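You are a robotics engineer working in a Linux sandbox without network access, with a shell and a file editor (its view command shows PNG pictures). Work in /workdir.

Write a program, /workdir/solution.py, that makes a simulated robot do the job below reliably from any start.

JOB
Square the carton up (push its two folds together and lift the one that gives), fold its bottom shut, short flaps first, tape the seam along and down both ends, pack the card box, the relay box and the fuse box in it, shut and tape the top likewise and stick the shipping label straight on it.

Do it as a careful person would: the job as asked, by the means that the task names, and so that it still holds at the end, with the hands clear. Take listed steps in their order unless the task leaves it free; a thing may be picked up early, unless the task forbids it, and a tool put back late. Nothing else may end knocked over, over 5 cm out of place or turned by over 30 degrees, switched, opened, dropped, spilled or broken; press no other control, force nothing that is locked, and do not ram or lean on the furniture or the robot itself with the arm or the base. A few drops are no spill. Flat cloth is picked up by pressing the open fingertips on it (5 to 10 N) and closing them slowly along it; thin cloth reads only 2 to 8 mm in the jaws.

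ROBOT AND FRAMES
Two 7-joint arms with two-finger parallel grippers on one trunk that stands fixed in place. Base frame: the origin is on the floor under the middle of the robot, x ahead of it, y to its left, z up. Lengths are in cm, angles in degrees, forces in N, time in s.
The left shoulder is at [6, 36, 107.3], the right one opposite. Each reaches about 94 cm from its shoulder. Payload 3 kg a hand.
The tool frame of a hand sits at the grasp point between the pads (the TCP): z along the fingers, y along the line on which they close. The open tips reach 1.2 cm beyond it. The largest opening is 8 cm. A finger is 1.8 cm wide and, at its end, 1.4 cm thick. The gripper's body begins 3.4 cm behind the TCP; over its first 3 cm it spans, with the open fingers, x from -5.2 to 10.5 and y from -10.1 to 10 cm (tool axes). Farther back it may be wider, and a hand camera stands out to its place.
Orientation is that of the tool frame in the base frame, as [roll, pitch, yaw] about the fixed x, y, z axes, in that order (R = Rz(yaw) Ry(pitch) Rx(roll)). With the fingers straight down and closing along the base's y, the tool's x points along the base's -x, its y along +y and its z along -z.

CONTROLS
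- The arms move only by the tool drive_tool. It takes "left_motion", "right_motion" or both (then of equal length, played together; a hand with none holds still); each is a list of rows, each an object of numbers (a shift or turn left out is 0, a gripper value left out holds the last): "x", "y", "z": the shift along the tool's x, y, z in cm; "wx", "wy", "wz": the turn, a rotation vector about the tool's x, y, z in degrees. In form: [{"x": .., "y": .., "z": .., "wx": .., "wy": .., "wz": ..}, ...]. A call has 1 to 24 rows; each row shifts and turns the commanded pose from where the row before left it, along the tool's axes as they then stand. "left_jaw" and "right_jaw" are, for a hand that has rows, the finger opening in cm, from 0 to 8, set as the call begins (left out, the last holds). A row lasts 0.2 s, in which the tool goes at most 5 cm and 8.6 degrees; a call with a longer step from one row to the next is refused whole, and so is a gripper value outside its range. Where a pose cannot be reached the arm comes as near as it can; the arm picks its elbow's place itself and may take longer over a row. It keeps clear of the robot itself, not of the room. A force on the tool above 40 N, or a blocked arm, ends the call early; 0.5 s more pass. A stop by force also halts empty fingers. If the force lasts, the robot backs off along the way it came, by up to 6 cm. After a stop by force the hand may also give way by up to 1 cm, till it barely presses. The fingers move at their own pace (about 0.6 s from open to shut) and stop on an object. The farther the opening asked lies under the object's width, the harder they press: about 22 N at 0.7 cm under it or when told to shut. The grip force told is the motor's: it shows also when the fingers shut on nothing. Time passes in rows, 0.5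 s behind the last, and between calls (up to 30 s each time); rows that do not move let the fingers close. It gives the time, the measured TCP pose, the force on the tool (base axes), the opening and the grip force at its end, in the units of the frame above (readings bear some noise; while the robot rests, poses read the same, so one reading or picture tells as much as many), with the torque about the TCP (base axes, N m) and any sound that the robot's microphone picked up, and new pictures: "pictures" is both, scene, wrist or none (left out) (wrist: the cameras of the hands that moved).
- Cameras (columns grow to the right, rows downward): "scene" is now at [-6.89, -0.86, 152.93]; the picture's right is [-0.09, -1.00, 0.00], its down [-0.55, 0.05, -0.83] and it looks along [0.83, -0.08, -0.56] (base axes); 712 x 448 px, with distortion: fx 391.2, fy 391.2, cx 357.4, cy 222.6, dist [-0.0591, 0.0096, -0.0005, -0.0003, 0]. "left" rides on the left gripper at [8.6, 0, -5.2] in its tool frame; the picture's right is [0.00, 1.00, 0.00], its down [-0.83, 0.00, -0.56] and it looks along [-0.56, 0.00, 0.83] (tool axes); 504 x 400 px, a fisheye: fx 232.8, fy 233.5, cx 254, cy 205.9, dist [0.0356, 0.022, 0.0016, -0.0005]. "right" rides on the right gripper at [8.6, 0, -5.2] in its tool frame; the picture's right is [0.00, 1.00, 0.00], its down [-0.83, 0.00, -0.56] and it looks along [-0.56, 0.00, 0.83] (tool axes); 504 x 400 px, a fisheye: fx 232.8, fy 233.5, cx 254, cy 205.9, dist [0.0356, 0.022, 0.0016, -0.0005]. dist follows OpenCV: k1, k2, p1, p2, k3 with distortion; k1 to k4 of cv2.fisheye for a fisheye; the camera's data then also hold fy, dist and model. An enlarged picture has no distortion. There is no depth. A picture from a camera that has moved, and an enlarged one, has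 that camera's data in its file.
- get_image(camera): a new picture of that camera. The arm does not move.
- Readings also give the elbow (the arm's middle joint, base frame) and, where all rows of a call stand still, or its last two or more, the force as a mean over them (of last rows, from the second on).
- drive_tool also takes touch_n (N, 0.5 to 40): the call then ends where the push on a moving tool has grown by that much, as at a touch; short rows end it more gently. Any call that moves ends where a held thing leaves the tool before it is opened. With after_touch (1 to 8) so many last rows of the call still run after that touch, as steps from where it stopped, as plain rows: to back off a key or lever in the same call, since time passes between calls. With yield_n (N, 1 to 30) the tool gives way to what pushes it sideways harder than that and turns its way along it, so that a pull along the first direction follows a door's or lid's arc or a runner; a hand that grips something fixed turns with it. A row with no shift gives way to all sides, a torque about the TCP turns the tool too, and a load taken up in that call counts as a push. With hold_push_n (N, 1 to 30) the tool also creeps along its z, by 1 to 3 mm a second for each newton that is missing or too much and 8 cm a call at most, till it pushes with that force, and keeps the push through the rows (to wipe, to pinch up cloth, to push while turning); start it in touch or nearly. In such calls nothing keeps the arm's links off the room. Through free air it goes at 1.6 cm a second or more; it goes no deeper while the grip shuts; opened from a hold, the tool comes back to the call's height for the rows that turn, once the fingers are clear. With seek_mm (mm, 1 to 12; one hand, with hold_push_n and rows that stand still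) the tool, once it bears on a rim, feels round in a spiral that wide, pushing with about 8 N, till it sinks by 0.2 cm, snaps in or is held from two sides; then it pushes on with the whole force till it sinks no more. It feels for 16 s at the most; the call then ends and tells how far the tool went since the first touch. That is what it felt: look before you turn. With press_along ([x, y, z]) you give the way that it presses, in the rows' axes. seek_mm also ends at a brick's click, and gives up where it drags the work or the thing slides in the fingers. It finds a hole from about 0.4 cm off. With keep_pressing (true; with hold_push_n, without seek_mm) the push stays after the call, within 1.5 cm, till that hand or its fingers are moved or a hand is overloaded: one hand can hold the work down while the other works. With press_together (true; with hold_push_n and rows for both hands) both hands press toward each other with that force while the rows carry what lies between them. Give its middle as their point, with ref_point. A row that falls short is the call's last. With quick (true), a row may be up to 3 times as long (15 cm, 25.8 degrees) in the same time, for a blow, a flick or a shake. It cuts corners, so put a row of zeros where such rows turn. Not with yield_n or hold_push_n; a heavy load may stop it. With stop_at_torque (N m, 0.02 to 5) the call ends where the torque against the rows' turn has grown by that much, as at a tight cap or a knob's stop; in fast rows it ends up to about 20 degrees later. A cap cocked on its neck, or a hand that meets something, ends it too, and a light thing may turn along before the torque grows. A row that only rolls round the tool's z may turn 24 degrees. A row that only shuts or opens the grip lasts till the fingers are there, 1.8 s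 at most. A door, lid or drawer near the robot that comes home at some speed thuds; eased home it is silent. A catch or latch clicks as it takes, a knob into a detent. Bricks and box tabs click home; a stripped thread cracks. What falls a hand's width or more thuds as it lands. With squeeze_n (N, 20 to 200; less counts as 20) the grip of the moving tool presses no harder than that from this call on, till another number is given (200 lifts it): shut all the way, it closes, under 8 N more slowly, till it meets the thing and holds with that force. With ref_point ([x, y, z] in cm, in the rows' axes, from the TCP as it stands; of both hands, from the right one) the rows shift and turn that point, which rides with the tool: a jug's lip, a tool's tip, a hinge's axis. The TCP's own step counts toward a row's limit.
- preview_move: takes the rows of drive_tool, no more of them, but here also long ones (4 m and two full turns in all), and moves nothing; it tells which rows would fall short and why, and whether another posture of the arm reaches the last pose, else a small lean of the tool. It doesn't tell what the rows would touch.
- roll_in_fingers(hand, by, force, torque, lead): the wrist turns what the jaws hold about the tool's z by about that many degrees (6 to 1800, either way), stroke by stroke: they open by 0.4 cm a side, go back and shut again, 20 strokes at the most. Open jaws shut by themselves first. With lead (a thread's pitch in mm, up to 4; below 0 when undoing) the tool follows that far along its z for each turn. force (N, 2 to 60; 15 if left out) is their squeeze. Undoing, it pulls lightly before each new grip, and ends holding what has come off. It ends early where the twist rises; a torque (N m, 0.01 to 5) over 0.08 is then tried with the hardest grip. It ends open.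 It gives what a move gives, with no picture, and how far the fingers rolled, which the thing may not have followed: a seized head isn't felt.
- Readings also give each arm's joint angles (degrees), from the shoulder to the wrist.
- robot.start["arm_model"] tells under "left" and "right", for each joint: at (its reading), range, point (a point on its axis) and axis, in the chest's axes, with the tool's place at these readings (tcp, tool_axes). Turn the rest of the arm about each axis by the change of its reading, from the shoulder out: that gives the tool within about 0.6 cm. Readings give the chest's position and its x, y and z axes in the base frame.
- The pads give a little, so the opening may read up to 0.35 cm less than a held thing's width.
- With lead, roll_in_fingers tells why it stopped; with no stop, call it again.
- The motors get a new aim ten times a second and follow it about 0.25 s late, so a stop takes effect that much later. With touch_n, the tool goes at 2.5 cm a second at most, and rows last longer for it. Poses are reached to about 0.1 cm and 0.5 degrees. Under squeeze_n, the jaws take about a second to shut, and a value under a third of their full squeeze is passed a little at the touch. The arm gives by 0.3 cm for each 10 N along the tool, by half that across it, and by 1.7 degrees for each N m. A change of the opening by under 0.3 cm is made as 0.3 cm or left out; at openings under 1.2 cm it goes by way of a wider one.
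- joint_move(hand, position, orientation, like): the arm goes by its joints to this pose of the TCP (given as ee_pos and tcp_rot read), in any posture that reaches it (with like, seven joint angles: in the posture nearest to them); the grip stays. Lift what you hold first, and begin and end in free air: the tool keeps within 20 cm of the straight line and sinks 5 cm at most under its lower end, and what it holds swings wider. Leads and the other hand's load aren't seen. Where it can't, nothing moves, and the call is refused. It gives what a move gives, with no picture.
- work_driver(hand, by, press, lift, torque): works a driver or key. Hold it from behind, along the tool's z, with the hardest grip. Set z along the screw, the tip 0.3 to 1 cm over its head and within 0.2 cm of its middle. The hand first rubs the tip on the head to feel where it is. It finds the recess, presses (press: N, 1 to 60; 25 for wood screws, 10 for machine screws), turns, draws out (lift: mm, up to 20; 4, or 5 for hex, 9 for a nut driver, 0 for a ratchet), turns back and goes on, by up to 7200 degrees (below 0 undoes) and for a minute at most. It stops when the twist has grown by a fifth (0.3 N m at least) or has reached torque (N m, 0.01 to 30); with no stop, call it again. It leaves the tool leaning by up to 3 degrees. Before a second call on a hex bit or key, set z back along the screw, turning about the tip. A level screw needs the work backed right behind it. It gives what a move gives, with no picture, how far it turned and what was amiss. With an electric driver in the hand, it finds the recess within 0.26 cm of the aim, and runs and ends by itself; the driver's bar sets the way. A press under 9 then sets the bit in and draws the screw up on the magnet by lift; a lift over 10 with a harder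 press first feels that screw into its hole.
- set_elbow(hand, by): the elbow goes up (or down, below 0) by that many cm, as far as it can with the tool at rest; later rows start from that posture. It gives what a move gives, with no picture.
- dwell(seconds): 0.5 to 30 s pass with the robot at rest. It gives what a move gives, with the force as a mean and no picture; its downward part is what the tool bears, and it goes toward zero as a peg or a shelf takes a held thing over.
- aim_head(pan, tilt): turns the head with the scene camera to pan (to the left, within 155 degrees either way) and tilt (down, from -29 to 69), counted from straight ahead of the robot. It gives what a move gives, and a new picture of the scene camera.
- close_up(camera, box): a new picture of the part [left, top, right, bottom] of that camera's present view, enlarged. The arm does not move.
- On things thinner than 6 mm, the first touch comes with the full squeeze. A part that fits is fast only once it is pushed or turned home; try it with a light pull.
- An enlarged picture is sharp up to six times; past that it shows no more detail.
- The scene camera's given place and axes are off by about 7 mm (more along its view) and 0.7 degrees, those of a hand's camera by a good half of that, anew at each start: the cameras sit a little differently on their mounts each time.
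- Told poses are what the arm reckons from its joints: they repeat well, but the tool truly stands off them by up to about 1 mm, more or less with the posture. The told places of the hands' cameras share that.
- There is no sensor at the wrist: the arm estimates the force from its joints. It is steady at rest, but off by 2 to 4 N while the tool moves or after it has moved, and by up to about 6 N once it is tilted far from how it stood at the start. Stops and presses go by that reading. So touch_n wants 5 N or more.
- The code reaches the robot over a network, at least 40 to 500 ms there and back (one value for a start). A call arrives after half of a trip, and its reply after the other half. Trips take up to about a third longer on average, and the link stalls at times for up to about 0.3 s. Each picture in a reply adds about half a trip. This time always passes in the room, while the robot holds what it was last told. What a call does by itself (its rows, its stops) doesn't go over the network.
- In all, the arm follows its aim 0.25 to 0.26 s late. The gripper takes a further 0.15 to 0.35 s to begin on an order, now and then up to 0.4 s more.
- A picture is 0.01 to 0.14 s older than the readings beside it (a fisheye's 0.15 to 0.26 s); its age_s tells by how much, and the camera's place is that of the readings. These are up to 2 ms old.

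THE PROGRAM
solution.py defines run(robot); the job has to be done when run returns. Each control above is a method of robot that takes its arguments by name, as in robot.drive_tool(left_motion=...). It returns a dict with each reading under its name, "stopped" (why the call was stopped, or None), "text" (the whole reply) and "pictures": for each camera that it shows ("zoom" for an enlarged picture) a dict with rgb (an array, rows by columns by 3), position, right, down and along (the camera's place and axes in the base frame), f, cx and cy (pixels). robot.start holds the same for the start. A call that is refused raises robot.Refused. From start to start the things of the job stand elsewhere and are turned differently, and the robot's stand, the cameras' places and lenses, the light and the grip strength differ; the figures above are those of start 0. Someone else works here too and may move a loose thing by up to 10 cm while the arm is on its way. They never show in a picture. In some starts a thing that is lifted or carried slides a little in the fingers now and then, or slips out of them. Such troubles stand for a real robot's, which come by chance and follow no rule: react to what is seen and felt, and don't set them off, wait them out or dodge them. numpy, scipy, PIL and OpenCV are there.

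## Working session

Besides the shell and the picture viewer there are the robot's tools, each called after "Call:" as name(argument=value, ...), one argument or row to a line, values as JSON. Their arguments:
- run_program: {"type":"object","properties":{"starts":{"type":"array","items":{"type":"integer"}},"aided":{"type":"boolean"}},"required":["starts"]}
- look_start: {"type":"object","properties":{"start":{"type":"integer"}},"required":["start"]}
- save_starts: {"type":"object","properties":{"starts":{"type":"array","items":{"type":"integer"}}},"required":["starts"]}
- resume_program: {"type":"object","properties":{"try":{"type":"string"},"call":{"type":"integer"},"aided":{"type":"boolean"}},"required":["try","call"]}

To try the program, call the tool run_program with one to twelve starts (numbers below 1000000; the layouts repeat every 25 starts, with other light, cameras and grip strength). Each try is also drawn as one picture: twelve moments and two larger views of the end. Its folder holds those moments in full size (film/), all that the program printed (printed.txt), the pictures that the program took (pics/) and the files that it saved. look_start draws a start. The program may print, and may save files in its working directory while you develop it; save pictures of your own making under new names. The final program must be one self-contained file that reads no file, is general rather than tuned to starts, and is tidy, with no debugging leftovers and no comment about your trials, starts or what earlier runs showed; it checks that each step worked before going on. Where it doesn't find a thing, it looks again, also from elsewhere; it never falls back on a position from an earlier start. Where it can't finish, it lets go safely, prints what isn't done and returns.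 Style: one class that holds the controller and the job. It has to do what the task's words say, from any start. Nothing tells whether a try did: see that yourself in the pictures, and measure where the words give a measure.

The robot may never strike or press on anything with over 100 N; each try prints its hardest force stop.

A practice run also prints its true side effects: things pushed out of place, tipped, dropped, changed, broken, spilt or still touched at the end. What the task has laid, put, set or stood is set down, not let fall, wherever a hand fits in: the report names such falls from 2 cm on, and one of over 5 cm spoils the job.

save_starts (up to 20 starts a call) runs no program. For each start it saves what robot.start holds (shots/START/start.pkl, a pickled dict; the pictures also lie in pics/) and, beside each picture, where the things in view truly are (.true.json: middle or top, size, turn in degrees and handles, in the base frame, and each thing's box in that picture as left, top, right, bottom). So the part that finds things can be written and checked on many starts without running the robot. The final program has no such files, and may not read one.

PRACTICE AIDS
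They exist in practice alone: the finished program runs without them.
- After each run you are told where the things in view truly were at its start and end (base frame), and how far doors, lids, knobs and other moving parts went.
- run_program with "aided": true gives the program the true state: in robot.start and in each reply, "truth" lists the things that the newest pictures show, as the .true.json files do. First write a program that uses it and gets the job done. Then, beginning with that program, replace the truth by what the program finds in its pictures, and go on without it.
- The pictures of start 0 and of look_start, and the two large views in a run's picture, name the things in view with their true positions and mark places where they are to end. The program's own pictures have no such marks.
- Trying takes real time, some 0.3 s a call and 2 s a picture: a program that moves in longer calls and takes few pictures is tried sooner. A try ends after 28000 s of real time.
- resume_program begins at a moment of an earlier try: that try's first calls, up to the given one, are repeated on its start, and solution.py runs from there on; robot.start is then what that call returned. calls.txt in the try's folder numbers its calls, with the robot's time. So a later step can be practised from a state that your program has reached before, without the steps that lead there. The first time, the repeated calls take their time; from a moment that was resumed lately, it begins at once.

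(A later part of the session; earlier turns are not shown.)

```bash
cd /workdir && cat src/a_head.py src/b_geo.py src/c_vis.py
```

```text
"""Erects, packs, tapes and labels a carton with two arms.

Lengths are in cm, angles in degrees and forces in N, all in the robot's base frame.
Every thing is modelled as a set of cuboids. The same models serve to find the things
by their outlines in the pictures and to keep the hands clear of them.
"""
import itertools
import math

import cv2
import numpy as np
from scipy.optimize import least_squares
from scipy.spatial.transform import Rotation

LEFT, RIGHT = 'left', 'right'
HANDS = (LEFT, RIGHT)
SIDE = {LEFT: 1, RIGHT: -1}
TABLE = 74.0
UP = np.array([0.0, 0.0, 1.0])
DOWN = np.diag([-1.0, 1.0, -1.0])       # tool axes: fingers down, camera toward the robot
TIP = 1.2                               # from the tool's centre to the fingertips

# The carton: half its inner length, width and wall height, its board and its flaps.
HALF_L, HALF_W, HALF_H, BOARD, FLAP = 12.0, 8.5, 5.05, 0.35, 8.6
BOTTOM_RIM, TOP_RIM = TABLE + 18.7, TABLE + 10.3    # its upper hinges when it is upside down, and upright
BOXES = {'card box': (15.0, 5.4, 3.6), 'relay box': (10.5, 4.8, 2.8), 'fuse box': (8.5, 4.2, 3.2)}
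LEG = 5.3                               # how far the tape runs down an end wall
LABEL, FEEDER = (11.4, 7.6), (11.8, 12.0, 7.5)

# The tape gun, in its own axes: from the handle to the roller, toward the roll, and up.
GUN_Z = TABLE + 2.9
ROLL, ROLLER, HANDLE = np.array([3.68, 1.05, 0]), np.array([14.15, -5.05, 0]), np.array([-4.0, -1.7, 0.2])

# Where the hands wait and look from (x, y, z, yaw), and where each thing is looked for (x, y, yaws).
PARK = {LEFT: (42, 52, 110, 0), RIGHT: (42, -60, 110, 0)}
LOOKOUTS = {RIGHT: ((66, -40, 106, 0), (70, -36, 102, 90), (76, -30, 106, 170)),
            LEFT: ((66, 0, 106, 0), (66, -4, 100, -90), (70, -4, 106, -170))}
ZONES = {'carton': ((56, 88), (-45, -2), range(-40, 41, 5)), 'label': ((70, 102), (-16, 26), range(-60, 61, 10)),
         'gun': ((64, 100), (-88, -42), range(-50, 61, 10)), 'fuse box': ((55, 100), (-22, 42), range(0, 180, 10)),
         'relay box': ((55, 100), (-22, 42), range(0, 180, 10)), 'card box': ((55, 100), (-22, 42), range(0, 360, 10))}


# ---------------------------------------------------------------- geometry

def vec(*values):
    return np.array(values, float)


def unit(v):
    return v / np.linalg.norm(v, axis=-1, keepdims=True)


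def sin(angle):
    return math.sin(math.radians(angle))


def cos(angle):
    return math.cos(math.radians(angle))


def rx(a):
    return np.array([[1, 0, 0], [0, cos(a), -sin(a)], [0, sin(a), cos(a)]])


def ry(a):
    return np.array([[cos(a), 0, sin(a)], [0, 1, 0], [-sin(a), 0, cos(a)]])


def rz(a):
    return np.array([[cos(a), -sin(a), 0], [sin(a), cos(a), 0], [0, 0, 1]])


def wrap(angle, period=360):
    return (angle + period / 2) % period - period / 2


def turn_between(a, b):
    """Rotation vector, in degrees and in a's axes, that turns axes a into axes b."""
    return Rotation.from_matrix(a.T @ b).as_rotvec(degrees=True)


def turned(axes, turn):
    return axes @ Rotation.from_rotvec(turn, degrees=True).as_matrix()


def cuboid(centre, half, axes=np.eye(3)):
    """A cuboid as the 3 x 4 map of the cube from -1 to 1."""
    return np.column_stack([axes * half, centre])


def disc(centre, radius, half_height, slabs=8):
    half = (radius * cos(90 / slabs), radius * sin(90 / slabs), half_height)
    return [cuboid(centre, half, rz(180 * i / slabs)) for i in range(slabs)]


def placed(parts, position, axes):
    parts = axes @ np.array(parts)
    parts[:, :, 3] += position
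    return parts


def grown(parts, margin):
    return parts * (1 + margin * vec(1, 1, 1, 0) / np.linalg.norm(parts, axis=1, keepdims=True))


def on_table(parts, pose, z=TABLE):
    return placed(parts, vec(pose[0], pose[1], z), rz(pose[2]))


def within(frame, pose):
    """A hand's pose in the base frame, given one in a frame (x, y, yaw) that lies on the floor."""
    return vec(frame[0], frame[1], 0) + rz(frame[2]) @ pose[0], rz(frame[2]) @ pose[1]


def moved(frame, x=0.0, y=0.0, yaw=0.0):
    return vec(*within(frame, (vec(x, y, 0), DOWN))[0][:2], frame[2] + yaw)


def raised(pose, by):
    return pose[0] + by * UP, pose[1]


def between(a, b, share):
    return a[0] + share * (b[0] - a[0]), turned(a[1], share * turn_between(a[1], b[1]))


def gap(parts, others):
    """The least distance between two sets of cuboids, or a little less; below 0 where they overlap."""
    a, b = (np.swapaxes(p, 2, 3) for p in np.broadcast_arrays(parts[:, None], others[None]))
    edges = np.concatenate([a[:, :, :3], b[:, :, :3]], 2)
    crossed = np.cross(a[:, :, :3, None], b[:, :, None, :3]).reshape(*a.shape[:2], 9, 3)
    ways = np.swapaxes(unit(np.concatenate([edges, crossed], 2) + 1e-9), 2, 3)
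    return (abs((a - b)[:, :, 3:] @ ways) - abs(edges @ ways).sum(2, keepdims=True)).max(3).min()


def pierced(parts, eye, points):
    """Whether the line of sight to each point passes through one of the cuboids."""
    hit = np.zeros(len(points), bool)
    for part in parts:
        inverse = np.linalg.inv(part[:, :3])
        start, way = inverse @ (eye - part[:, 3]), (points - eye) @ inverse.T + 1e-12
        a, b = (-1 - start) / way, (1 - start) / way
        hit |= np.maximum(np.minimum(a, b).max(1), 0) < np.maximum(a, b).min(1)
    return hit


def edge_points(parts, spacing):
    """Points along all edges: their cuboid's number, their place on the cube and their edge's axis."""
    number, place, axis = [], [], []
    for i, part in enumerate(parts):
        for k in range(3):
            count = int(2 * np.linalg.norm(part[:, k]) / spacing + 0.5)
            along = (2 * np.arange(count) + 1) / max(count, 1) - 1
            for a, b in itertools.product((-1, 1), repeat=2):
                place.append(np.roll(np.column_stack([along, along * 0 + a, along * 0 + b]), k, 1))
                number += [i] * count
                axis += [k] * count
    place = np.vstack(place)
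    return np.array(number), np.column_stack([place, np.ones(len(place))]), np.array(axis)


def points_of(parts, number, place):
    return np.einsum('nij,nj->ni', parts[number], place)


def skeleton(parts):
    return points_of(parts, *edge_points(parts, 0.7)[:2])


# ---------------------------------------------------------------- models

def carton_parts(corner=90.0, upper=(0, 0, 0, 0), lower=(0, 0, 0, 0)):
    """Walls and flaps round the middle of a carton whose length lies along x.

    corner is the angle between its walls. The flaps are listed right, far, left, near;
    their angles count inward from straight.
    """
    along, across = vec(HALF_L, 0, 0), HALF_W * vec(cos(corner), sin(corner), 0)
    parts = []
    for i, (middle, half) in enumerate(((-across, along), (along, across), (across, -along), (-along, -across))):
        width = np.linalg.norm(half)
        axes = rz(math.degrees(math.atan2(half[1], half[0])))
        middle = middle - axes[:, 1] * BOARD / 2
        hinge = HALF_H - BOARD * (i % 2)
        parts.append(cuboid(middle, (width, BOARD / 2, hinge), axes))
        for way, angle in ((1, upper[i]), (-1, lower[i])):
            flap = axes @ rx(-way * angle)
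            centre = middle + way * (hinge * UP + FLAP / 2 * flap[:, 2])
            parts.append(cuboid(centre, (width - BOARD, BOARD / 2, FLAP / 2), flap))
    return np.array(parts)


def lying_carton(pose, corner):
    """The carton on its side. pose is that of the wall it lies on."""
    middle = vec(0, -HALF_W * cos(corner), BOARD + HALF_W * sin(corner))
    return on_table(placed(carton_parts(corner), middle, rz(-90) @ rx(90)), pose)


def standing_carton(pose, rim, corner, flaps):
    """The carton with its upper hinges at the height rim: on its shut bottom, or on its open top flaps."""
    lower = 90 if rim == TOP_RIM else 0
    return on_table(carton_parts(corner, flaps, [lower] * 4), pose, rim - HALF_H)


def box_parts(name, pose):
    size = vec(*BOXES[name])
    return on_table([cuboid(size[2] / 2 * UP, size / 2)], pose)


def sheet_parts(size, pose, z):
    return on_table([cuboid(0 * UP, (size[0] / 2, size[1] / 2, 0.02))], pose, z)


def feeder_parts(label_pose):
    size = vec(*FEEDER)
    feeder = on_table([cuboid((2.6, 0, size[2] / 2 - 0.1), size / 2)], label_pose)
    return np.vstack([feeder, sheet_parts(LABEL, label_pose, TABLE + size[2])])


def red_gun_parts(pose):
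    return on_table([cuboid((-8.73, -1.69, -0.11), (6.38, 0.94, 1.52))] + disc(ROLL + 2.4 * UP, 3.7, 0.05), pose, GUN_Z)


def gun_parts(pose):
    parts = [cuboid((-9.2, -1.7, 0), (6.15, 1.1, 1.5)), cuboid((11, -3.7, 0), (4.3, 2.6, 2.9))]
    return on_table(parts + disc(ROLL, 5.4, 2.6, 4), pose, GUN_Z)


def shapes_of(name, pose):
    """The parts by which a loose thing is recognised, each with its colour."""
    if name == 'card box':
        return [(box_parts(name, pose), 'black'), (sheet_parts((3.7, 3.2), moved(pose, 5), TABLE + 3.6), 'white')]
    if name == 'relay box':
        return [(sheet_parts(BOXES[name], pose, TABLE + BOXES[name][2]), 'white')]
    if name == 'fuse box':
        return [(box_parts(name, pose), 'yellow')]
    if name == 'label':
        return [(sheet_parts(LABEL, pose, TABLE + FEEDER[2]), 'white')]
    return [(red_gun_parts(pose), 'red')]


def hand_parts(pose, opening):
    parts = [cuboid((0, 0, -7.55), (2.2, 10.1, 3.95)), cuboid((-4.1, 0, -6.55), (1.1, 1.6, 1.85)),
             cuboid((9.15, 0, -6.8), (1.65, 1.3, 1.7)), cuboid((0, 0, -17), (4.2, 4.2, 5.7))]
    for side in (1, -1):
        parts += [cuboid((0, side * (opening / 2 + 0.7), 0), (0.9, 0.7, TIP)),
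                  cuboid((0, side * (opening / 2 + 1.1), -2.6), (1.0, 1.1, 1.0))]
    return placed(parts, *pose)


# ---------------------------------------------------------------- poses of the hands

def leaning(hand, tilt):
    """Tool axes with the jaws along x, the camera outward and the fingertips leading inward by tilt."""
    return rx(-SIDE[hand] * tilt) @ rz(-SIDE[hand] * 90) @ DOWN


def tip_at(point, axes, edge=0.0):
    """The pose that puts the fingertips at the point; edge is along their width."""
    return point - axes @ vec(edge, 0, TIP), axes


def at_fold(hand, x, inward, z, tilt=8.0):
    """The fingertips' leading edge at the flat carton's fold, in the carton's frame."""
    fold = HALF_L if hand == LEFT else -HALF_L - 2 * HALF_W
    return tip_at(vec(x, fold - SIDE[hand] * inward, z), leaning(hand, tilt), -0.9)


def beside(hand, x, y, z, tilt):
    """The fingertips y out from the seam on the hand's own side, in the carton's frame."""
    return tip_at(vec(x, SIDE[hand] * y, z), leaning(hand, tilt))


def on_flap(hand, rim, angle, tilt, x, radius):
    """The fingertips on the outside of a long flap that is folded in by the angle."""
    out = BOARD / 2 + 0.9 * abs(cos(angle + tilt))
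    y = HALF_W + BOARD / 2 - radius * sin(angle) + out * cos(angle)
    return beside(hand, x, y, rim + radius * cos(angle) + out * sin(angle), tilt)


def sideways(hand, middle, roll, half, droop=0.0):
    """The fingertips against a wall that is half away from middle. At roll 0 the camera is on top."""
    side, droop = SIDE[hand], droop * cos(roll)
    axes = ry(roll) @ rx(side * 90) @ rz(side * 90) @ ry(-droop)
    return tip_at(middle + vec(0, side * (half + 0.9 * abs(sin(droop))), 0), axes)


def on_handle(along=HANDLE[0]):
    """The grasp of the lying gun, in its frame on the floor."""
    return vec(along, HANDLE[1], GUN_Z + HANDLE[2]), ry(-19) @ DOWN


def taping(x, z, lean, twist=0.0, slid=0.0):
    """The pose that holds the gun's roller on the seam at x and z, with the handle leaning toward the robot.

    twist turns the hand alone, which presses the roller toward the robot; slid is how far the gun hangs low.
    """
    gun = ry(-lean) @ rx(90) @ rz(-90)
    return vec(x, 0, z) + gun @ (HANDLE - ROLLER - (slid, 0, 0)), ry(twist) @ gun @ ry(-19.7) @ DOWN


def pinching(z, pitch, back=0.0):
    """The left hand's pinch of the label's near left corner, in the label's frame on the floor."""
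    corner = vec(0.4 - LABEL[0] / 2, LABEL[1] / 2 - 0.5, z)
    return corner - back * rz(-45)[:, 0], rz(-45) @ ry(90 + pitch) @ rz(-90)


def from_shoulder(hand, place):
    return place - vec(6, 36 * SIDE[hand], 107.3)


def bearing(hand, place):
    x, y, _ = from_shoulder(hand, place)
    return math.degrees(math.atan2(y, x))


def wrist_angle(hand, pose):
    """About what the last joint reads when the fingers point down in this pose."""
    yaw = math.degrees(math.atan2(-pose[1][0, 1], pose[1][1, 1]))
    return wrap(SIDE[hand] * (yaw - bearing(hand, pose[0])) + 45) - 45


def stretch(hand, pose):
    """How far the arm's wrist is from its shoulder, as a share of what is comfortable."""
    x, y, z = from_shoulder(hand, pose[0]) @ pose[1]
    return math.hypot(math.hypot(x, y) - 8.8, z - 20.7) / 70.3


def reachable(hand, pose):
    return stretch(hand, pose) < 1 and -190 < wrist_angle(hand, pose) < 100


# ---------------------------------------------------------------- vision

def ramp(x, low, high):
    return np.clip((x - low) / (high - low), 0, 1)


def likeness(rgb, colour):
    """How much each pixel has the named colour, from 0 to 1. The table's grey is (1, 1, 1) in rgb."""
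    r, g, b = np.moveaxis(rgb, -1, 0)
    light, warm, red = (r + g + b) / 3, (r - b) / (r + b + 0.15), (r - g) / (r + g + 0.15)
    if colour == 'brown':
        return ramp(warm, 0.02, 0.21)
    if colour == 'black':
        return ramp(np.log(b + 0.01), 0, -1.0) * np.maximum(ramp(red, 0.09, 0.06), ramp(r, 0.5, 0.4))
    if colour == 'white':
        return ramp(light, 1.0, 1.8)
    if colour == 'yellow':
        return ramp(warm - 2.2 * np.maximum(red, 0), 0.02, 0.3)
    if colour == 'orange':
        return ramp(red, 0.02, 0.17)
    return ramp(red - 0.4 * np.maximum(warm, 0), 0.02, 0.2)


def eye_of(view, mounts):
    """The camera's place and axes, corrected by what is known of its mounting error."""
    error = mounts[view['camera']]
    return view['position'] + view['axes'] @ error[:3], turned(view['axes'], error[3:])


def pixels(view, mounts, points):
    eye, axes = eye_of(view, mounts)
    x, y, z = np.moveaxis((points - eye) @ axes, -1, 0)
    k = view.get('dist')
    if view.get('model') == 'fisheye':
        r = np.hypot(x, y) + 1e-9
        t = np.arctan2(r, z)
        gain = t * (1 + k[0] * t ** 2 + k[1] * t ** 4 + k[2] * t ** 6 + k[3] * t ** 8) / r
        a, b = x * gain, y * gain
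    else:
        a, b = x / np.maximum(z, 1e-3), y / np.maximum(z, 1e-3)
        if k is not None:
            r2 = np.minimum(a * a + b * b, 3)
            gain = 1 + k[0] * r2 + k[1] * r2 ** 2 + k[4] * r2 ** 3
            a, b = (a * gain + 2 * k[2] * a * b + k[3] * (r2 + 2 * a * a),
                    b * gain + 2 * k[3] * a * b + k[2] * (r2 + 2 * b * b))
    return view['f'] * a + view['cx'], view.get('fy', view['f']) * b + view['cy']


def colours_at(view, mounts, points):
    """The picture's colours at a two-dimensional array of points; NaN where it doesn't show them."""
    u, v = (np.float32(np.clip(c, -9, 9999)) for c in pixels(view, mounts, points))
    return cv2.remap(view['image'], u, v, cv2.INTER_LINEAR, borderValue=(np.nan,) * 3)


def floor_plan(corner, counts, step):
    x, y = np.indices(counts) * step
    return np.dstack([corner[0] + x, corner[1] + y, x * 0 + TABLE])


def table_grey(view, mounts, cast=None):
    """The table's colour in a picture; cast is that colour in an earlier one of the same camera."""
    rgb = colours_at(view, mounts, floor_plan((57, -80), (57, 154), 0.7)).reshape(-1, 3)
    rgb = rgb[rgb.sum(1) > 120]
    grey, slack = (np.ones(3), 0.16) if cast is None else (cast, 0.07)
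    for _ in range(4):
        r, g, b = (rgb / grey).T
        near = abs(r - b) < slack * (r + b)
        if slack < 0.1:
            near &= abs(np.log(g + 1e-3)) < 0.45
        if near.sum() < 30:
            break
        grey, slack = np.median(rgb[near], 0), 0.07
    return grey


def search(view, mounts, shapes, zone, yaws, hidden=()):
    """Roughly, the pose (x, y, yaw) within zone at which the outlines of shapes(pose) best hold their colours."""
    eye, step, rim = eye_of(view, mounts)[0], 0.4, 3
    pose, score = vec(np.mean(zone[0]), np.mean(zone[1]), 0), -1
    cube = np.array([(*corner, 1) for corner in itertools.product((-1, 1), repeat=3)]).T
    for _ in range(3):
        matches = 0
        for i, (_, colour) in enumerate(shapes(pose)):
            rays = np.array([np.moveaxis(shapes(vec(*pose[:2], yaw))[i][0] @ cube, 1, 2) for yaw in yaws]) - eye
            shadows = (eye + rays * (TABLE - eye[2]) / rays[..., 2:])[..., :2] - pose[:2]
            low = shadows.min((0, 1, 2)) - (rim + 1) * step
            size = np.int32((shadows.max((0, 1, 2)) - low) / step) + rim + 2
            plan = floor_plan(np.array(zone)[:, 0] + low, np.int32(np.ptp(zone, axis=1) / step) + size, step)
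            seen = np.float32(np.nan_to_num(likeness(colours_at(view, mounts, plan), colour), nan=0.1))
            seen[pierced(hidden, eye, plan.reshape(-1, 3)).reshape(seen.shape)] = 0.1
            patterns = []
            for shadow in np.int32((shadows - low)[..., ::-1] / step * 16):
                inside = np.zeros(size, np.uint8)
                for corners in shadow:
                    cv2.fillConvexPoly(inside, cv2.convexHull(corners), 1, shift=4)
                ring = cv2.dilate(inside, np.ones((3, 3), np.uint8), iterations=rim) - inside
                patterns.append(np.float32(inside / inside.sum() - ring / ring.sum()))
            matches = matches + np.array([cv2.matchTemplate(seen, p, cv2.TM_CCORR) for p in patterns])
        turn, row, column = np.unravel_index(matches.argmax(), matches.shape)
        pose, score = vec(zone[0][0] + row * step, zone[1][0] + column * step, yaws[turn]), matches.max() / (i + 1)
    return pose, score


def outline(view, mounts, parts, colour, reach, hidden=()):
    """Looks for the colour's edge within reach of the parts' outline.

    Returns the outline's points where it is found (as cuboid number and place), the normals
    of the planes of sight through the edge in the camera's axes, and how many points were tried.
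    """
    eye, axes = eye_of(view, mounts)
    number, place, axis = edge_points(parts, 0.5)
    points, tangent = points_of(parts, number, place), parts[number, :, axis]
    normal = unit(np.cross(tangent, points - eye))
    ahead, behind = (pierced(parts, eye, points + side * 0.01 * normal) for side in (1, -1))
    normal[ahead] *= -1
    keep = (ahead != behind) & ~pierced(parts, eye, points + 0.8 * normal) & ~pierced(hidden, eye, points)
    number, place, points, tangent, normal = (a[keep] for a in (number, place, points, tangent, normal))
    if not keep.any():
        return number, place, normal, 0
    pixel = np.linalg.norm(points - eye, axis=1).mean() / view['f']
    step, flank = max(pixel / 2, reach / 16), 6
    count = int(reach / step) + 2
    offsets = step * (np.arange(2 * (count + flank)) - count - flank + 0.5)
    profile = likeness(colours_at(view, mounts, points[:, None] + normal[:, None] * offsets[:, None]), colour)
    shown = np.isfinite(profile).all(1)
    total = np.pad(np.cumsum(np.nan_to_num(profile), 1), ((0, 0), (1, 0)))
    drop = (2 * total[:, flank:-flank] - total[:, :-2 * flank] - total[:, 2 * flank:]) / flank
    best = drop.argmax(1)
    a, b, c = (drop[np.arange(len(best)), np.clip(best + i, 0, 2 * count)] for i in (-1, 0, 1))
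    found = shown & (b > 0.2) & (best > 0) & (best < 2 * count)
    offset = step * (best - count + 0.5 * (a - c) / np.minimum(a - 2 * b + c, -1e-6))
    planes = unit(np.cross(tangent, points + normal * offset[:, None] - eye)) @ axes
    return number[found], place[found], planes[found], shown.sum()


def refine(views, mounts, shapes, start, slack, reaches, hidden=()):
    """Fits numbers to the outlines in the views.

    shapes(numbers) gives a list of (parts, colour); mounts may be a function of the numbers too.
    slack is how far each number may be from its start. Returns the numbers and the share of the
    outline that agrees with the pictures.
    """
    mounts_of = mounts if callable(mounts) else lambda _: mounts
    start, slack = np.array(start, float), np.array(slack, float)
    numbers, share = start, 0.0
    for reach in reaches:
        edges = [(view, i, outline(view, mounts_of(numbers), parts, colour, reach, hidden))
                 for view in views for i, (parts, colour) in enumerate(shapes(numbers))]

        def misses(trial):
            models, rows = shapes(trial), []
            for view, i, (number, place, planes, _) in edges:
                eye, axes = eye_of(view, mounts_of(trial))
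                rows.append(((points_of(models[i][0], number, place) - eye) @ axes * planes).sum(1))
            return np.concatenate(rows)

        def costs(trial):
            miss = misses(trial) / (0.25 * reach)
            return np.concatenate([0.5 * np.sign(miss) * np.sqrt(np.log1p(miss ** 2)), (trial - start) / slack])

        numbers = least_squares(costs, numbers, x_scale=slack, max_nfev=12, ftol=1e-3).x
        share = (abs(misses(numbers)) < 0.25).sum() / max(sum(edge[2][3] for edge in edges), 30)
    return numbers, share
```

```bash
cd /workdir && cat src/d_ctl.py src/e_box.py
```

```text
# ---------------------------------------------------------------- the robot at work

class Packer:
    """Drives the two arms through the job. A step that goes wrong raises RuntimeError."""

    def __init__(self, robot):
        self.robot, self.reading, self.heard = robot, robot.start, ''
        self.aim = {hand: self.pose(hand) for hand in HANDS}
        self.mounts = {camera: np.zeros(6) for camera in (LEFT, RIGHT, 'scene')}
        self.grey, self.head = {}, None
        self.things = {}                # x, y and yaw of what stands on the table
        self.rim = None                 # the height of the carton's upper hinges, once it stands
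        self.angles = vec(2, 0, 0, 0, 0)    # the angle between its walls, and those of its upper flaps
        self.front = self.left_edge = self.bench = None

    # ------------------------------------------------------------ moving

    def pose(self, hand):
        turn = Rotation.from_euler('xyz', self.reading[hand + '_tcp_rot'], degrees=True)
        return vec(*self.reading[hand + '_ee_pos']), turn.as_matrix()

    def force(self, hand):
        return vec(*self.reading[hand + '_ft_force'])

    def moment(self, hand):
        return vec(*self.reading[hand + '_moment'])

    def opening(self, hand):
        return self.reading[hand + '_grip_width']

    def call(self, control, **arguments):
        reply = getattr(self.robot, control)(**arguments)
        if 'left_ee_pos' in reply:
            self.reading = reply
        self.heard += ' '.join(line for line in reply['text'].split('\n') if 'heard:' in line)
        return reply

    def move(self, ways, frame=(0, 0, 0), step=4.0, turn=8.0, jaws=None, touch=None):
        """Takes the hands together through their lists of poses, which are given in frame.

        With touch, a push of that size ends the move. Returns whether the move came to its end.
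        """
        tracks = {hand: [self.aim[hand]] for hand in ways}
        for goals in zip(*ways.values()):
            legs = {hand: (tracks[hand][-1], within(frame, goal)) for hand, goal in zip(ways, goals)}
            count = int(max(max(np.linalg.norm(a[0] - b[0]) / step, np.linalg.norm(turn_between(a[1], b[1])) / turn)
                            for a, b in legs.values())) + 1
            for hand, (a, b) in legs.items():
                tracks[hand] += [between(a, b, (i + 1) / count) for i in range(count)]
        for first in range(0, len(tracks[hand]) - 1, 24):
            arguments = {} if touch is None else {'touch_n': touch}
            for hand, track in tracks.items():
                part = track[first:first + 25]
                rows = [map(float, (*(b[0] - a[0]) @ a[1], *turn_between(a[1], b[1]))) for a, b in zip(part, part[1:])]
                arguments[hand + '_motion'] = [dict(zip(('x', 'y', 'z', 'wx', 'wy', 'wz'), row)) for row in rows]
                if jaws is not None:
                    arguments[hand + '_jaw'] = float(jaws)
                self.aim[hand] = part[-1]
            stopped = self.call('drive_tool', **arguments)['stopped']
            for hand in tracks:
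                lag = np.linalg.norm(self.aim[hand][0] - self.pose(hand)[0]) - 0.06 * np.linalg.norm(self.force(hand))
                if stopped or lag > 0.5 or f'{hand} hand out of reach' in self.reading['text']:
                    self.aim[hand] = self.pose(hand)
                if lag > 3 and not stopped:
                    raise RuntimeError(f'the {hand} hand fell short')
            if stopped and touch is None:
                raise RuntimeError(stopped)
            if stopped:
                return False
        return True

    def together(self, way, **options):
        return self.move({hand: way(hand) for hand in HANDS}, **options)

    def lift(self, hand, by, **options):
        return self.move({hand: [raised(self.aim[hand], by)]}, **options)

    def grip(self, hand, opening):
        self.move({hand: [self.aim[hand]] * 3}, jaws=opening)

    def aloft(self, hand, pose):
        """The pose lifted clear of all that is on the table, and drawn in as far as the arm's reach needs."""
        ceiling = max(100, skeleton(self.carton(vec(0, 0, 0)))[:, 2].max() + 9)
        place = vec(*pose[0][:2], max(pose[0][2], ceiling))
        while stretch(hand, (place, pose[1])) > 0.98:
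            place -= unit(from_shoulder(hand, place) * (1, 1, 0))
        return place, pose[1]

    def reach(self, hand, pose, jaws=None):
        """Goes up, over by the joints into the arm's usual posture, and down to the pose."""
        up, over = self.aloft(hand, self.aim[hand]), self.aloft(hand, pose)
        if up[0][2] > self.aim[hand][0][2] + 0.5:
            self.move({hand: [up]})
        posture = (-SIDE[hand] * bearing(hand, over[0]), 0, 0, 115, 0, 60, wrist_angle(hand, over))
        try:
            self.call('joint_move', hand=hand, position=over[0].tolist(), like=[float(angle) for angle in posture],
                      orientation=Rotation.from_matrix(over[1]).as_euler('xyz', degrees=True).tolist())
        except self.robot.Refused:
            self.move({hand: [over]})
        self.aim[hand] = over
        if self.reading['stopped']:
            self.aim[hand] = self.pose(hand)
            raise RuntimeError(self.reading['stopped'])
        if jaws is not None or np.linalg.norm(over[0] - pose[0]) > 0.1:
            self.move({hand: [pose]}, jaws=jaws)

    def visit(self, hand, spot):
        pose = self.aloft(hand, (vec(*spot[:3]), rz(spot[3]) @ DOWN))
        if np.linalg.norm(pose[0] - self.aim[hand][0]) > 1:
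            self.reach(hand, pose)

    def park(self, *hands):
        for hand in hands or HANDS:
            self.visit(hand, PARK[hand])

    def press(self, hands, pose, frame, way, force, most):
        """Moves each hand on by pose(hand, depth) till they meet the force along way(hand). Returns that depth."""
        def pressing():
            return -np.mean([self.force(hand) @ rz(frame[2]) @ way(hand) for hand in hands])

        depth, goal = 0.0, pressing() + force
        while depth < most:
            self.move({hand: [pose(hand, depth)] for hand in hands}, frame, step=0.6)
            if pressing() > goal - 1:
                return depth
            depth += np.clip((goal - pressing()) / 25, 0.1, 0.6)
        raise RuntimeError('the carton is not where it was seen')

    def close_in(self, pose, frame, force, most):
        return self.press(HANDS, pose, frame, lambda hand: vec(0, -SIDE[hand], 0), force, most)

    # ------------------------------------------------------------ looking

    def view(self, picture, camera):
        axes = np.column_stack([picture['right'], picture['down'], picture['along']])
        image = cv2.GaussianBlur(np.float32(picture['rgb']), (0, 0), 0.7)
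        if camera in HANDS:     # leave out the lens's dark rim and the fingers
            row, column = np.indices(image.shape[:2])
            image[(np.hypot(column - picture['cx'], row - picture['cy']) > 255) | (row > 262)] = np.nan
        view = dict(picture, camera=camera, axes=Rotation.from_matrix(axes).as_matrix(), image=image)
        if camera not in self.grey:
            self.grey[camera] = np.float32(table_grey(view, self.mounts))
        image /= self.grey[camera]
        return view

    def look(self, hand):
        self.call('dwell', seconds=0.5)
        return self.view(self.call('get_image', camera=hand)['pictures'][hand], hand)

    def zoom(self, points):
        """An enlarged picture from the head that shows the points."""
        spots = np.column_stack(pixels(self.head, self.mounts, np.array(points, float)))
        box = np.clip([spots.min(0) - 12, spots.max(0) + 12], 0, self.head['rgb'].shape[1::-1])
        return self.view(self.call('close_up', camera='scene', box=[int(b) for b in box.flat])['pictures']['zoom'], 'scene')

    def carton(self, pose):
        """The carton's parts in its present shape. Five angles after x, y and yaw stand for another shape."""
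        corner, *flaps = pose[3:] if len(pose) > 3 else self.angles
        return standing_carton(pose, self.rim, corner, flaps) if self.rim else lying_carton(pose, corner)

    def shapes(self, name, pose):
        return [(self.carton(pose), 'brown')] if name == 'carton' else shapes_of(name, pose)

    def bulk(self, *but):
        """The parts of everything on the table but the named things."""
        models = {'carton': self.carton, 'label': feeder_parts, 'gun': gun_parts}
        parts = [models[name](pose) if name in models else box_parts(name, pose)
                 for name, pose in self.things.items() if name not in but]
        return np.vstack([np.zeros((0, 3, 4)), *parts])

    def settle(self, name, views, guess):
        """Fits a thing's pose to the views, starting from a guess. Returns whether it is there."""
        if name == 'carton' and self.rim:
            guess = (*guess, *self.angles)
        pose, share = refine(views, self.mounts, lambda trial: self.shapes(name, trial), guess,
                             (3, 3, 15, 2, 4, 4, 4, 4)[:len(guess)], (1.5, 0.6, 0.3), self.bulk(name))
        if share > 0.55:
            self.things[name] = pose[:3]
        return share > 0.55

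    def locate(self, name, view):
        *zone, yaws = ZONES[name]
        if name == 'carton' and name in self.things:
            yaws = np.add(yaws, self.things[name][2])
        pose, score = search(view, self.mounts, lambda trial: self.shapes(name, trial), zone, yaws, self.bulk(name))
        return score > 0.3 and self.settle(name, [view], pose)

    def find(self, name):
        """Looks for a thing with the head: where it was, then all round. Failing that, the hands look."""
        self.park()
        if name in self.things:
            view = self.zoom(np.vstack([skeleton(parts) for parts, _ in self.shapes(name, self.things[name])]))
            if self.settle(name, [view], self.things[name]):
                return
        reach = skeleton(self.shapes(name, vec(0, 0, 0))[0][0])
        corners = [reach + (x, y, 0) for x, y in itertools.product(*ZONES[name][:2])]
        if self.locate(name, self.zoom(np.vstack(corners))):
            return
        for hand, spots in LOOKOUTS.items():
            found = any(self.visit(hand, spot) or self.locate(name, self.look(hand)) for spot in spots)
            self.park(hand)
            if found:
                return
        raise RuntimeError(f'the {name} is not to be seen')

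    def stayed(self, name, *hands):
        """A last look from the hands before they close in. Returns False if the thing is elsewhere by now."""
        before, aims = self.things[name], dict(self.aim)
        seen = self.settle(name, [self.look(hand) for hand in hands], before)
        if not seen:
            self.find(name)
        shift = self.things[name] - before
        same = np.hypot(*shift[:2]) < 1.2 and abs(wrap(shift[2])) < 6
        if same and not seen:
            for hand in hands:
                self.reach(hand, aims[hand])
        return same

    def approach(self, name, poses, jaws):
        """Brings the hands to their poses in a thing's frame, anew if it has been moved. Returns that frame."""
        for _ in range(4):
            for hand, pose in poses.items():
                self.reach(hand, within(self.things[name], pose), jaws)
            if self.stayed(name, *poses):
                return self.things[name]
        raise RuntimeError(f'the {name} does not stay in its place')

    def expect(self, *flaps):
        """Checks that each flap has left its old place and shows at its new angle."""
        old, self.angles = self.angles, vec(90, *flaps)
        self.find('carton')
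        before, after = self.carton((*self.things['carton'], *old)), self.carton(self.things['carton'])
        view = self.zoom(skeleton(np.vstack([before, after])))
        for parts, others, there in ((before, after, False), (after, before, True)):
            for part in parts:
                points = np.vstack([skeleton(part[None] * (size, size, size, 1)) for size in (0.3, 0.55, 0.8)])
                points = points[~pierced(grown(others, 0.5), eye_of(view, self.mounts)[0], points)]
                if len(points) > 12:
                    brown = np.nanmean(likeness(colours_at(view, self.mounts, points[None]), 'brown'))
                    if brown < 0.6 if there else brown > 0.9:
                        raise RuntimeError('a flap is not as it should be')

    def calibrate(self):
        """Learns how the cameras sit on their mounts from seven views of the flat carton."""
        def mounts(numbers):
            return dict(self.mounts, left=numbers[:6], right=numbers[6:12])

        self.park()
        self.head = self.view(self.call('aim_head', pan=-14, tilt=42)['pictures']['scene'], 'scene')
        views = []
        for hand, spots in LOOKOUTS.items():
            for spot in spots:
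                self.visit(hand, spot)
                views.append(self.look(hand))
            self.park(hand)
        *zone, yaws = ZONES['carton']
        pose, _ = max((search(view, self.mounts, lambda trial: self.shapes('carton', trial), zone, yaws)
                       for view in views[::3]), key=lambda result: result[1])
        numbers, share = refine(views, mounts, lambda trial: self.shapes('carton', trial[12:]),
                                (*np.zeros(12), *pose), (*[0.25] * 12, 5, 5, 10), (2, 0.8, 0.4))
        flat = self.shapes('carton', numbers[12:])
        head, head_share = refine([self.zoom(skeleton(flat[0][0]))], lambda trial: {'scene': trial}, lambda _: flat,
                                  np.zeros(6), (0.4, 0.4, 0.7, 0.6, 0.6, 0.6), (6, 3, 1, 0.4))
        if min(share, head_share) < 0.85:
            raise RuntimeError('the pictures of the flat carton do not agree')
        self.mounts, self.things['carton'] = dict(mounts(numbers), scene=head), numbers[12:]

    def survey(self):
        """Finds the table's front and left edges and all things, and chooses the place of work."""
        self.calibrate()
        profile = np.nanmedian(colours_at(self.head, self.mounts, floor_plan((49, -12), (140, 350), 0.1))[..., 1], 1)
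        self.front = 49 + 0.1 * np.argmax(profile[:-6] - profile[6:])
        profile = np.nanmedian(colours_at(self.head, self.mounts, floor_plan((60, 24), (300, 280), 0.1))[..., 1], 0)
        self.left_edge = 23.3 + 0.1 * np.argmin(profile)
        farther = np.clip(self.front - 54.7, 0, 1.5)
        self.bench = vec(67.5 + farther, -20, -6 - 2.7 * farther)
        for name in list(ZONES)[1:]:
            self.find(name)

    # ------------------------------------------------------------ handling the boxes

    def room(self, poses, opening, *but):
        """The least gap between a hand in these poses and the things."""
        others = self.bulk(*but)
        return min(gap(hand_parts(pose, opening), others) for pose in poses)

    def free_opening(self, hand, name, pose, grasp, room):
        """The widest opening with which the hand has room for this grasp of the box at pose, or None."""
        target, width = within(pose, grasp), BOXES[name][1]
        if reachable(hand, target) and reachable(hand, raised(target, 11)):
            for opening in (8, width + 2, width + 0.9):
                if self.room([raised(target, z) for z in (0, 3, 6)], opening, name) >= room:
                    return opening
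        return None

    def grasps(self, name):
        """Grasps of a box in its own frame, from the plainest on."""
        length, _, height = BOXES[name]
        options = itertools.product((0, 1, -1, 2, -2, 3, -3), (0, 16, -16, 30, -30, 42), (0, 180))
        for shift, pitch, flip in sorted(options, key=lambda o: abs(o[0]) + abs(o[1]) / 12):
            yield vec(shift * (length / 2 - 1.5) / 3, 0, TABLE + height - 0.7), rz(flip) @ DOWN @ ry(pitch)

    def free_spots(self, name, wanted):
        """Wanted places for a box that leave room for the fingers, from the handiest on."""
        now, others, size = self.things[name], self.bulk(name), vec(*BOXES[name])
        spots = [vec(x, y, now[2] + wrap(yaw - now[2], 180)) for x in np.arange(self.front + 3, 90, 1.5)
                 for y in np.arange(self.left_edge - 3, -2, -1.5) for yaw in (0, 45, 90, 135)]
        for spot in sorted(spots, key=lambda s: np.hypot(*(s - now)[:2]) + abs(s[2] - now[2]) / 30 + max(s[0] - 70, 0)):
            x, y, _ = abs(rz(spot[2])) @ size / 2
            if spot[0] - x > self.front - 1 and spot[1] + y < self.left_edge:
                free = gap(on_table([cuboid(UP, size / 2 + (0, 1.5, 0))], spot), others) > 1.2
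                if free and all(wanted(name, spot + (error, error, 0)) for error in (-0.5, 0.5)):
                    yield spot

    def plan_shift(self, names, wanted):
        """The easiest way to take one of the boxes to a spot where it is wanted: hand, box, grasp, opening, spot."""
        spots = {name: list(itertools.islice(self.free_spots(name, wanted), 150)) for name in names}
        for room, hand, name in itertools.product((0.8, 0.2), HANDS, names):
            now = self.things[name]
            for grasp in self.grasps(name):
                opening = self.free_opening(hand, name, now, grasp, room)
                for spot in spots[name] if opening else ():
                    twist = wrist_angle(hand, within(spot, grasp)) - wrist_angle(hand, within(now, grasp))
                    if abs(twist) < 150 and self.free_opening(hand, name, spot, grasp, 0.6):
                        return hand, name, grasp, opening, spot
        raise RuntimeError(f'there is no way to move the {names[0]}')

    def take(self, hand, name, grasp, opening):
        """Closes the hand on a box. Returns False, with the hand clear, if the box has been moved."""
        self.reach(hand, raised(within(self.things[name], grasp), 11), opening)
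        if not self.stayed(name, hand):
            return False
        target, width = within(self.things[name], grasp), BOXES[name][1]
        self.move({hand: [raised(target, 5.5)]}, step=2.5)
        if self.move({hand: [target]}, step=1, touch=8):
            self.grip(hand, width - 1)
            if abs(self.opening(hand) - width) < 0.5:
                return True
            self.grip(hand, opening)
        self.lift(hand, 11)
        self.find(name)
        return False

    def carry(self, hand, name, grasp, spot):
        """Carries the held box to the spot, no higher than the things on the way ask for, and sets it down."""
        now, others, width = self.things[name], self.bulk(name), BOXES[name][1]
        stations = np.linspace(now, spot, int(np.hypot(*(spot - now)[:2]) / 2 + abs(spot[2] - now[2]) / 15) + 2)
        way = [within(station, grasp) for station in stations]
        for height in (1.5, 4.6, 9, 20):
            if (min(gap(placed(box_parts(name, station), height * UP, np.eye(3)), others) for station in stations) > 0.7
                    and self.room([raised(pose, height) for pose in way], width, name) > 0.4):
                break
        self.move({hand: [raised(pose, height) for pose in way] + [raised(way[-1], 1.5)]}, step=2.5)
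        self.move({hand: [raised(way[-1], -0.1)]}, step=0.8, touch=8)
        self.things[name] = spot
        self.grip(hand, width + 0.9)
        self.lift(hand, 11, step=2.5)

    def shift(self, names, wanted):
        """Moves those of the boxes that aren't where they are wanted(name, pose)."""
        for _ in range(3 * len(names) + 2):
            astray = [name for name in names if not wanted(name, self.things[name])]
            if not astray:
                return
            hand, name, grasp, opening, spot = self.plan_shift(astray, wanted)
            self.park(RIGHT if hand == LEFT else LEFT)
            if self.take(hand, name, grasp, opening):
                self.carry(hand, name, grasp, spot)
                self.stayed(name, hand)
        raise RuntimeError('a box does not stay where it is needed')
```

```bash
cd /workdir && cat src/f_erect.py src/g_fold.py src/h_tape.py
```

```text
    # ------------------------------------------------------------ erecting the carton

    def flat_goal(self):
        return vec(self.front + 8.5, -16, 0)

    def out_of_the_way(self, name, pose):
        """Whether a box leaves room for the carton and for the left hand that works on it."""
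        goal = self.flat_goal()
        lane = on_table([cuboid((0, 18, 2), (4, 9, 2)), cuboid((1, 0, 2), (14, 18, 2))], goal)
        fold = on_table([cuboid((-3, HALF_L, 2), (11, 1.5, 2))], self.things['carton'])
        return gap(box_parts(name, pose), np.vstack([lane, fold])) > 1.5

    def slide_flat(self):
        """Clamps the flat carton between the closed fingertips and slides it within easy reach."""
        def fingertips(hand, inward, z=TABLE + 0.3):
            return at_fold(hand, offset, inward + BOARD * (abs(offset) > HALF_H), z)

        def merit(x, hand):
            poses = [within(flat, at_fold(hand, x, -1, TABLE + 0.3)) for flat in (self.things['carton'], goal)]
            return min(self.room(poses, 0, 'carton'), 1) - abs(x) / 20 - 50 * max(stretch(hand, poses[0]) - 0.99, 0)

        goal = self.flat_goal()
        offset = max((0, -3, 3, -8, 8, -11), key=lambda x: min(merit(x, hand) for hand in HANDS))
        for hand in HANDS:
            self.reach(hand, within(self.things['carton'], fingertips(hand, -1, TABLE + 11)), 0)
        if not self.stayed('carton', *HANDS):
            return
        flat = self.things['carton']
        self.together(lambda hand: [fingertips(hand, -1, TABLE + 4)], frame=flat, step=2.5)
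        if self.together(lambda hand: [fingertips(hand, -1)], frame=flat, step=1, touch=8):
            inward = self.close_in(fingertips, flat, 10, 1.5)
            way = np.linspace(flat, goal, 8)
            self.together(lambda hand: [within(station, fingertips(hand, inward)) for station in way], step=1.2, turn=3)
            self.together(lambda hand: [fingertips(hand, -1)], frame=goal, step=1)
            self.things['carton'] = goal
        self.together(lambda hand: [raised(self.aim[hand], 11)], step=2.5)

    def prepare_flat(self):
        """Makes room, brings the flat carton to its place and leaves the hands over its folds."""
        for _ in range(6):
            self.shift(list(BOXES), self.out_of_the_way)
            if (abs(self.things['carton'] - self.flat_goal()) > (1.5, 2, 4)).any():
                self.slide_flat()
                continue
            for hand in HANDS:
                self.reach(hand, within(self.things['carton'], at_fold(hand, 0, -1, TABLE + 11)), 5)
            if self.stayed('carton', *HANDS):
                return
        raise RuntimeError('the flat carton does not come to its place')

    def square_up(self):
        """Pushes the two folds together, lifts the right one, which gives, and swings it over the top."""
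        def low(hand, inward):
            return at_fold(hand, 0, inward, TABLE + (0.3 if hand == LEFT else 0.8))

        def swung(hand, angle):
            if hand == LEFT:
                tilt, back = np.interp(angle, (45, 75), (8, 20)), np.interp(angle, (30, 60, 88, 102), (0, 0.4, 0.8, 13))
                return at_fold(hand, 0, -back, TABLE + 0.3 + 0.015 * tilt + np.interp(angle, (88, 102), (0, 5)), tilt)
            radius = 2 * HALF_W - np.interp(angle, (22, 45, 80, 100), (0, 0.3, 0.3, 0.6))
            return at_fold(hand, 0, 2 * HALF_W - radius * cos(angle) - BOARD * sin(angle),
                           TABLE + BOARD * (1 - cos(angle)) + radius * sin(angle))

        for push in (24, 28, 32):
            self.prepare_flat()
            flat = self.things['carton']
            self.together(lambda hand: [raised(low(hand, -1), 4)], frame=flat, step=2.5)
            if not self.together(lambda hand: [low(hand, -1)], frame=flat, step=1, touch=8):
                raise RuntimeError('something lies beside the folds')
            self.close_in(low, flat, push, 3)
            self.lift(RIGHT, 3, step=0.3)
            self.together(lambda hand: [swung(hand, angle) for angle in range(18, 103, 7)], frame=flat, step=1.2)
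            # Folded card springs back: bend it on to its stop, then let it come back slowly.
            self.move({RIGHT: [swung(RIGHT, angle) for angle in (109, 116, 123)]}, flat, step=1.2)
            self.move({RIGHT: [swung(RIGHT, angle) for angle in (130, 137, 144)]}, flat, step=0.5, touch=12)
            self.move({RIGHT: [swung(RIGHT, angle) for angle in range(123, 66, -7)]}, flat, step=0.5, touch=10)
            self.lift(RIGHT, 6, step=1.5)
            self.park()
            view = self.zoom(skeleton(lying_carton(flat, 60)))
            numbers, share = refine([view], self.mounts, lambda trial: [(lying_carton(trial, trial[3]), 'brown')],
                                    (*flat, 75), (3, 3, 10, 20), (3, 1.2, 0.5), self.bulk('carton'))
            if share > 0.6 and numbers[3] > 58:
                self.things['carton'], self.angles[0] = numbers[:3], numbers[3]
                return
            self.find('carton')
        raise RuntimeError('the carton does not open')

    def hands_beside(self, pose, jaws, margin):
        """Brings both hands to pose(hand, inward) in the carton's frame, a little short of its walls."""
        for _ in range(4):
            carton = self.things['carton']
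            for hand in HANDS:
                self.reach(hand, self.aloft(hand, (within(carton, pose(hand, -9))[0], leaning(hand, 0))), jaws)
            if self.stayed('carton', *HANDS):
                carton = self.things['carton']
                self.together(lambda hand: [raised(pose(hand, -margin - 1), 16), raised(pose(hand, -margin), 6)], frame=carton)
                if self.together(lambda hand: [pose(hand, -margin)], frame=carton, step=1, touch=10):
                    return carton
                self.together(lambda hand: [raised(self.aim[hand], 16)], step=2)
        raise RuntimeError('the hands do not get beside the carton')

    def stand_up(self):
        """Squeezes the tube square between both hands and stands it on its top flaps."""
        def held(hand, inward, z=TABLE + 11.2, roll=-90, y=-11.2 * cos(self.angles[0]) / sin(self.angles[0])):
            return sideways(hand, vec(0, y, z), roll, HALF_L + BOARD - inward)

        tube = self.hands_beside(held, np.interp(self.angles[0], (60, 72), (4, 7)), 4)
        inward = self.close_in(held, tube, 11, 2.5)
        self.together(lambda hand: [held(hand, inward, TABLE + 15)], frame=tube, step=1)
        goal = vec(min(self.front + 12.8, 70.5) + 2.35, self.bench[1], 0)
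        rolls = [(TABLE + 22, roll) for roll in range(-90, 1, 15)] + [(TABLE + 15.5, 0)]
        self.together(lambda hand: [held(hand, inward, z, roll, 0) for z, roll in rolls], frame=goal, step=2, turn=6)
        self.together(lambda hand: [held(hand, inward, TABLE + 13.5, 0, 0)], frame=goal, step=0.4)
        self.together(lambda hand: [held(hand, -3, TABLE + 13.5, 0, 0)], frame=goal, step=0.7)
        self.things['carton'], self.rim, self.angles[0] = moved(goal, -2.35, 0, 90), BOTTOM_RIM, 90
        self.together(lambda hand: [held(hand, -8, TABLE + 34, 0, 0)], frame=goal)
        self.find('carton')


    # ------------------------------------------------------------ folding the bottom

    def fold_short_flaps(self):
        """Folds both short flaps far past flat with the inner fingers, since they spring back by nearly half."""
        def fork(hand, inward, up):
            place = vec(SIDE[hand] * (HALF_L + 5.5 - inward), 0, BOTTOM_RIM - BOARD + up + TIP)
            return place, rz(-90) @ DOWN

        carton = self.approach('carton', {hand: fork(hand, -5, 14) for hand in HANDS}, 8)
        for way in (((-3, 6.5), (2, 6), (3, 3.5), (3.3, -3.6), (2, -3.6)), ((3.3, -3.6), (3.3, 5), (0, 14))):
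            self.together(lambda hand: [fork(hand, *station) for station in way], frame=carton, step=1)
        self.expect(0, 90, 0, 90)

    def spin(self):
        """Turns the carton by a long flap till its seam points away from the robot."""
        grasp = vec(0, -HALF_W - BOARD / 2, BOTTOM_RIM + FLAP - 1.3), DOWN
        carton = self.approach('carton', {RIGHT: raised(grasp, 6)}, 4)
        self.move({RIGHT: [grasp]}, carton, step=1.5)
        self.grip(RIGHT, 0)
        self.move({RIGHT: [within(station, grasp) for station in np.linspace(carton, self.bench, 18)]}, turn=6)
        self.things['carton'] = self.bench
        self.grip(RIGHT, 4)
        self.lift(RIGHT, 6)
        self.find('carton')
        if (abs(self.things['carton'] - self.bench) > (2, 3, 8)).any():
            raise RuntimeError('the carton has not followed the hand')

    def fold_long_flaps(self):
        """Presses both long flaps flat, so that they stay about half shut."""
        def pushing(hand, angle):
            return on_flap(hand, BOTTOM_RIM, angle, 35, 0, 5.5)

        carton = self.approach('carton', {hand: raised(pushing(hand, -50), 10) for hand in HANDS}, 6)
        for angles in (range(-50, 96, 13), (95,), range(80, -11, -15)):
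            self.together(lambda hand: [pushing(hand, angle) for angle in angles], frame=carton, step=1.5)
        self.expect(45, 90, 45, 90)

    # ------------------------------------------------------------ taping

    def grip_gun(self, grasp):
        gun = self.approach('gun', {RIGHT: (grasp[0] + (-4, 0, 11), grasp[1])}, 5)
        self.move({RIGHT: [raised(grasp, 4)]}, gun, step=2)
        if self.move({RIGHT: [grasp]}, gun, step=1, touch=10):
            self.grip(RIGHT, 0)
        if abs(self.opening(RIGHT) - 2.2) > 0.4:
            raise RuntimeError('the gun is not in the hand')

    def slide_gun(self, goal):
        self.grip_gun(on_handle(-10))
        self.move({RIGHT: [on_handle(-10)]}, goal, step=0.7)
        self.things['gun'] = goal
        self.grip(RIGHT, 5)
        self.lift(RIGHT, 11, step=2)

    def tape(self):
        """Fetches the gun, tapes the seam and lays the gun back."""
        self.park(LEFT)
        for _ in range(3):
            handle = within(self.things['gun'], on_handle())
            excess = 70 * (stretch(RIGHT, handle) - 0.99)
            if excess > 0.7:
                self.slide_gun(self.things['gun'] - excess * unit(from_shoulder(RIGHT, handle[0]) * (1, 1, 0)))
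        self.grip_gun(on_handle())
        self.lift(RIGHT, 14, step=2)
        ready = within(moved(self.bench, 0, -18), taping(-3, self.rim + 11, 0))
        self.move({RIGHT: [ready]})
        self.lay_tape()
        self.move({RIGHT: [ready, within(self.things['gun'], raised(on_handle(), 14))]})
        self.move({RIGHT: [raised(on_handle(), 3)]}, self.things['gun'], step=2.5)
        self.move({RIGHT: [on_handle()]}, self.things['gun'], step=0.7, touch=10)
        self.grip(RIGHT, 5)
        self.lift(RIGHT, 11, step=2)
        self.expect(90, 90, 90, 90)

    def lay_tape(self):
        """Rolls the tape up the far wall, along the seam and down the near wall, and cuts it there."""
        def roll(*stations, twist=0, step=0.8):
            self.heard = ''
            self.move({RIGHT: [taping(x, top + z, lean, twist, slid) for x, z, lean in stations]}, carton, step, 4)

        def astride(z):
            return tip_at(vec(-7.7, 0, top + z), rz(-35) @ ry(-32) @ DOWN, 0.9)

        def aside(z):
            return tip_at(vec(4, 5.8, top + z), leaning(LEFT, 35), 0.9)

        top, end, slid = self.rim + 0.2, HALF_L + BOARD + 1.2, 0.0
        self.reach(LEFT, within(self.things['carton'], astride(9)), 8)
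        self.settle('carton', [self.look(LEFT)], self.things['carton'])
        carton = self.things['carton']
        self.move({LEFT: [astride(-0.4)]}, carton, step=1)
        roll((4, 11, 0), (end + 0.8, 4, 0), step=3)
        roll((end + 0.8, -LEG, -1), (end, -LEG, -1), step=1.5)
        for twist in (4, 7, 10):
            roll((end, -LEG, -1), twist=twist)
            roll((end, -0.7, -1), twist=twist, step=0.5)
            if 'rip' in self.heard:
                break
        else:
            raise RuntimeError('the tape does not take')
        roll((end + 0.2, -0.7, 0), (end + 0.2, 1, 0), (end - 1, 2, 0), (end - 2.7, 2, 0))
        slid = 0.9 - self.press([RIGHT], lambda _, depth: taping(end - 2.7, top + 1.8 - depth, 0), carton, lambda _: -UP, 9, 2)
        roll((end - 2.1, 0.9, 0), (2.5, 0.9, 0))
        self.move({LEFT: [astride(4), (vec(-7, 12, top + 8), rz(-55) @ ry(-32) @ DOWN), aside(5)]}, carton)
        self.move({LEFT: [aside(-0.5)]}, carton, step=1, jaws=6)
        roll((-4, 0.9, 0), (2 - end, 0.9, 10))
        roll(*[(1.5 - end, 1.6, lean) for lean in (15, 30, 45, 60, 75)], (-end - 0.4, 1, 85), (-end - 0.4, -1, 85), step=2)
        x = -end - 0.4 + self.press([RIGHT], lambda _, depth: taping(depth - end - 0.4, top - 1, 85, 0, slid), carton,
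                                    lambda _: vec(1, 0, 0), 8, 2.5)
        roll((x, -LEG, 85), step=0.5)
        roll((-end - 1, -LEG, 85), (-end - 2.5, -LEG, 50), (-end - 5, -LEG, 25), (-end - 9.5, -LEG, 10), step=1.5)
        if 'snap' not in self.heard:
            raise RuntimeError('the tape has not parted')
        roll((-end - 6, 8, 10), step=3)
        self.move({LEFT: [aside(10)]}, carton, step=2)
        self.park(LEFT)
```

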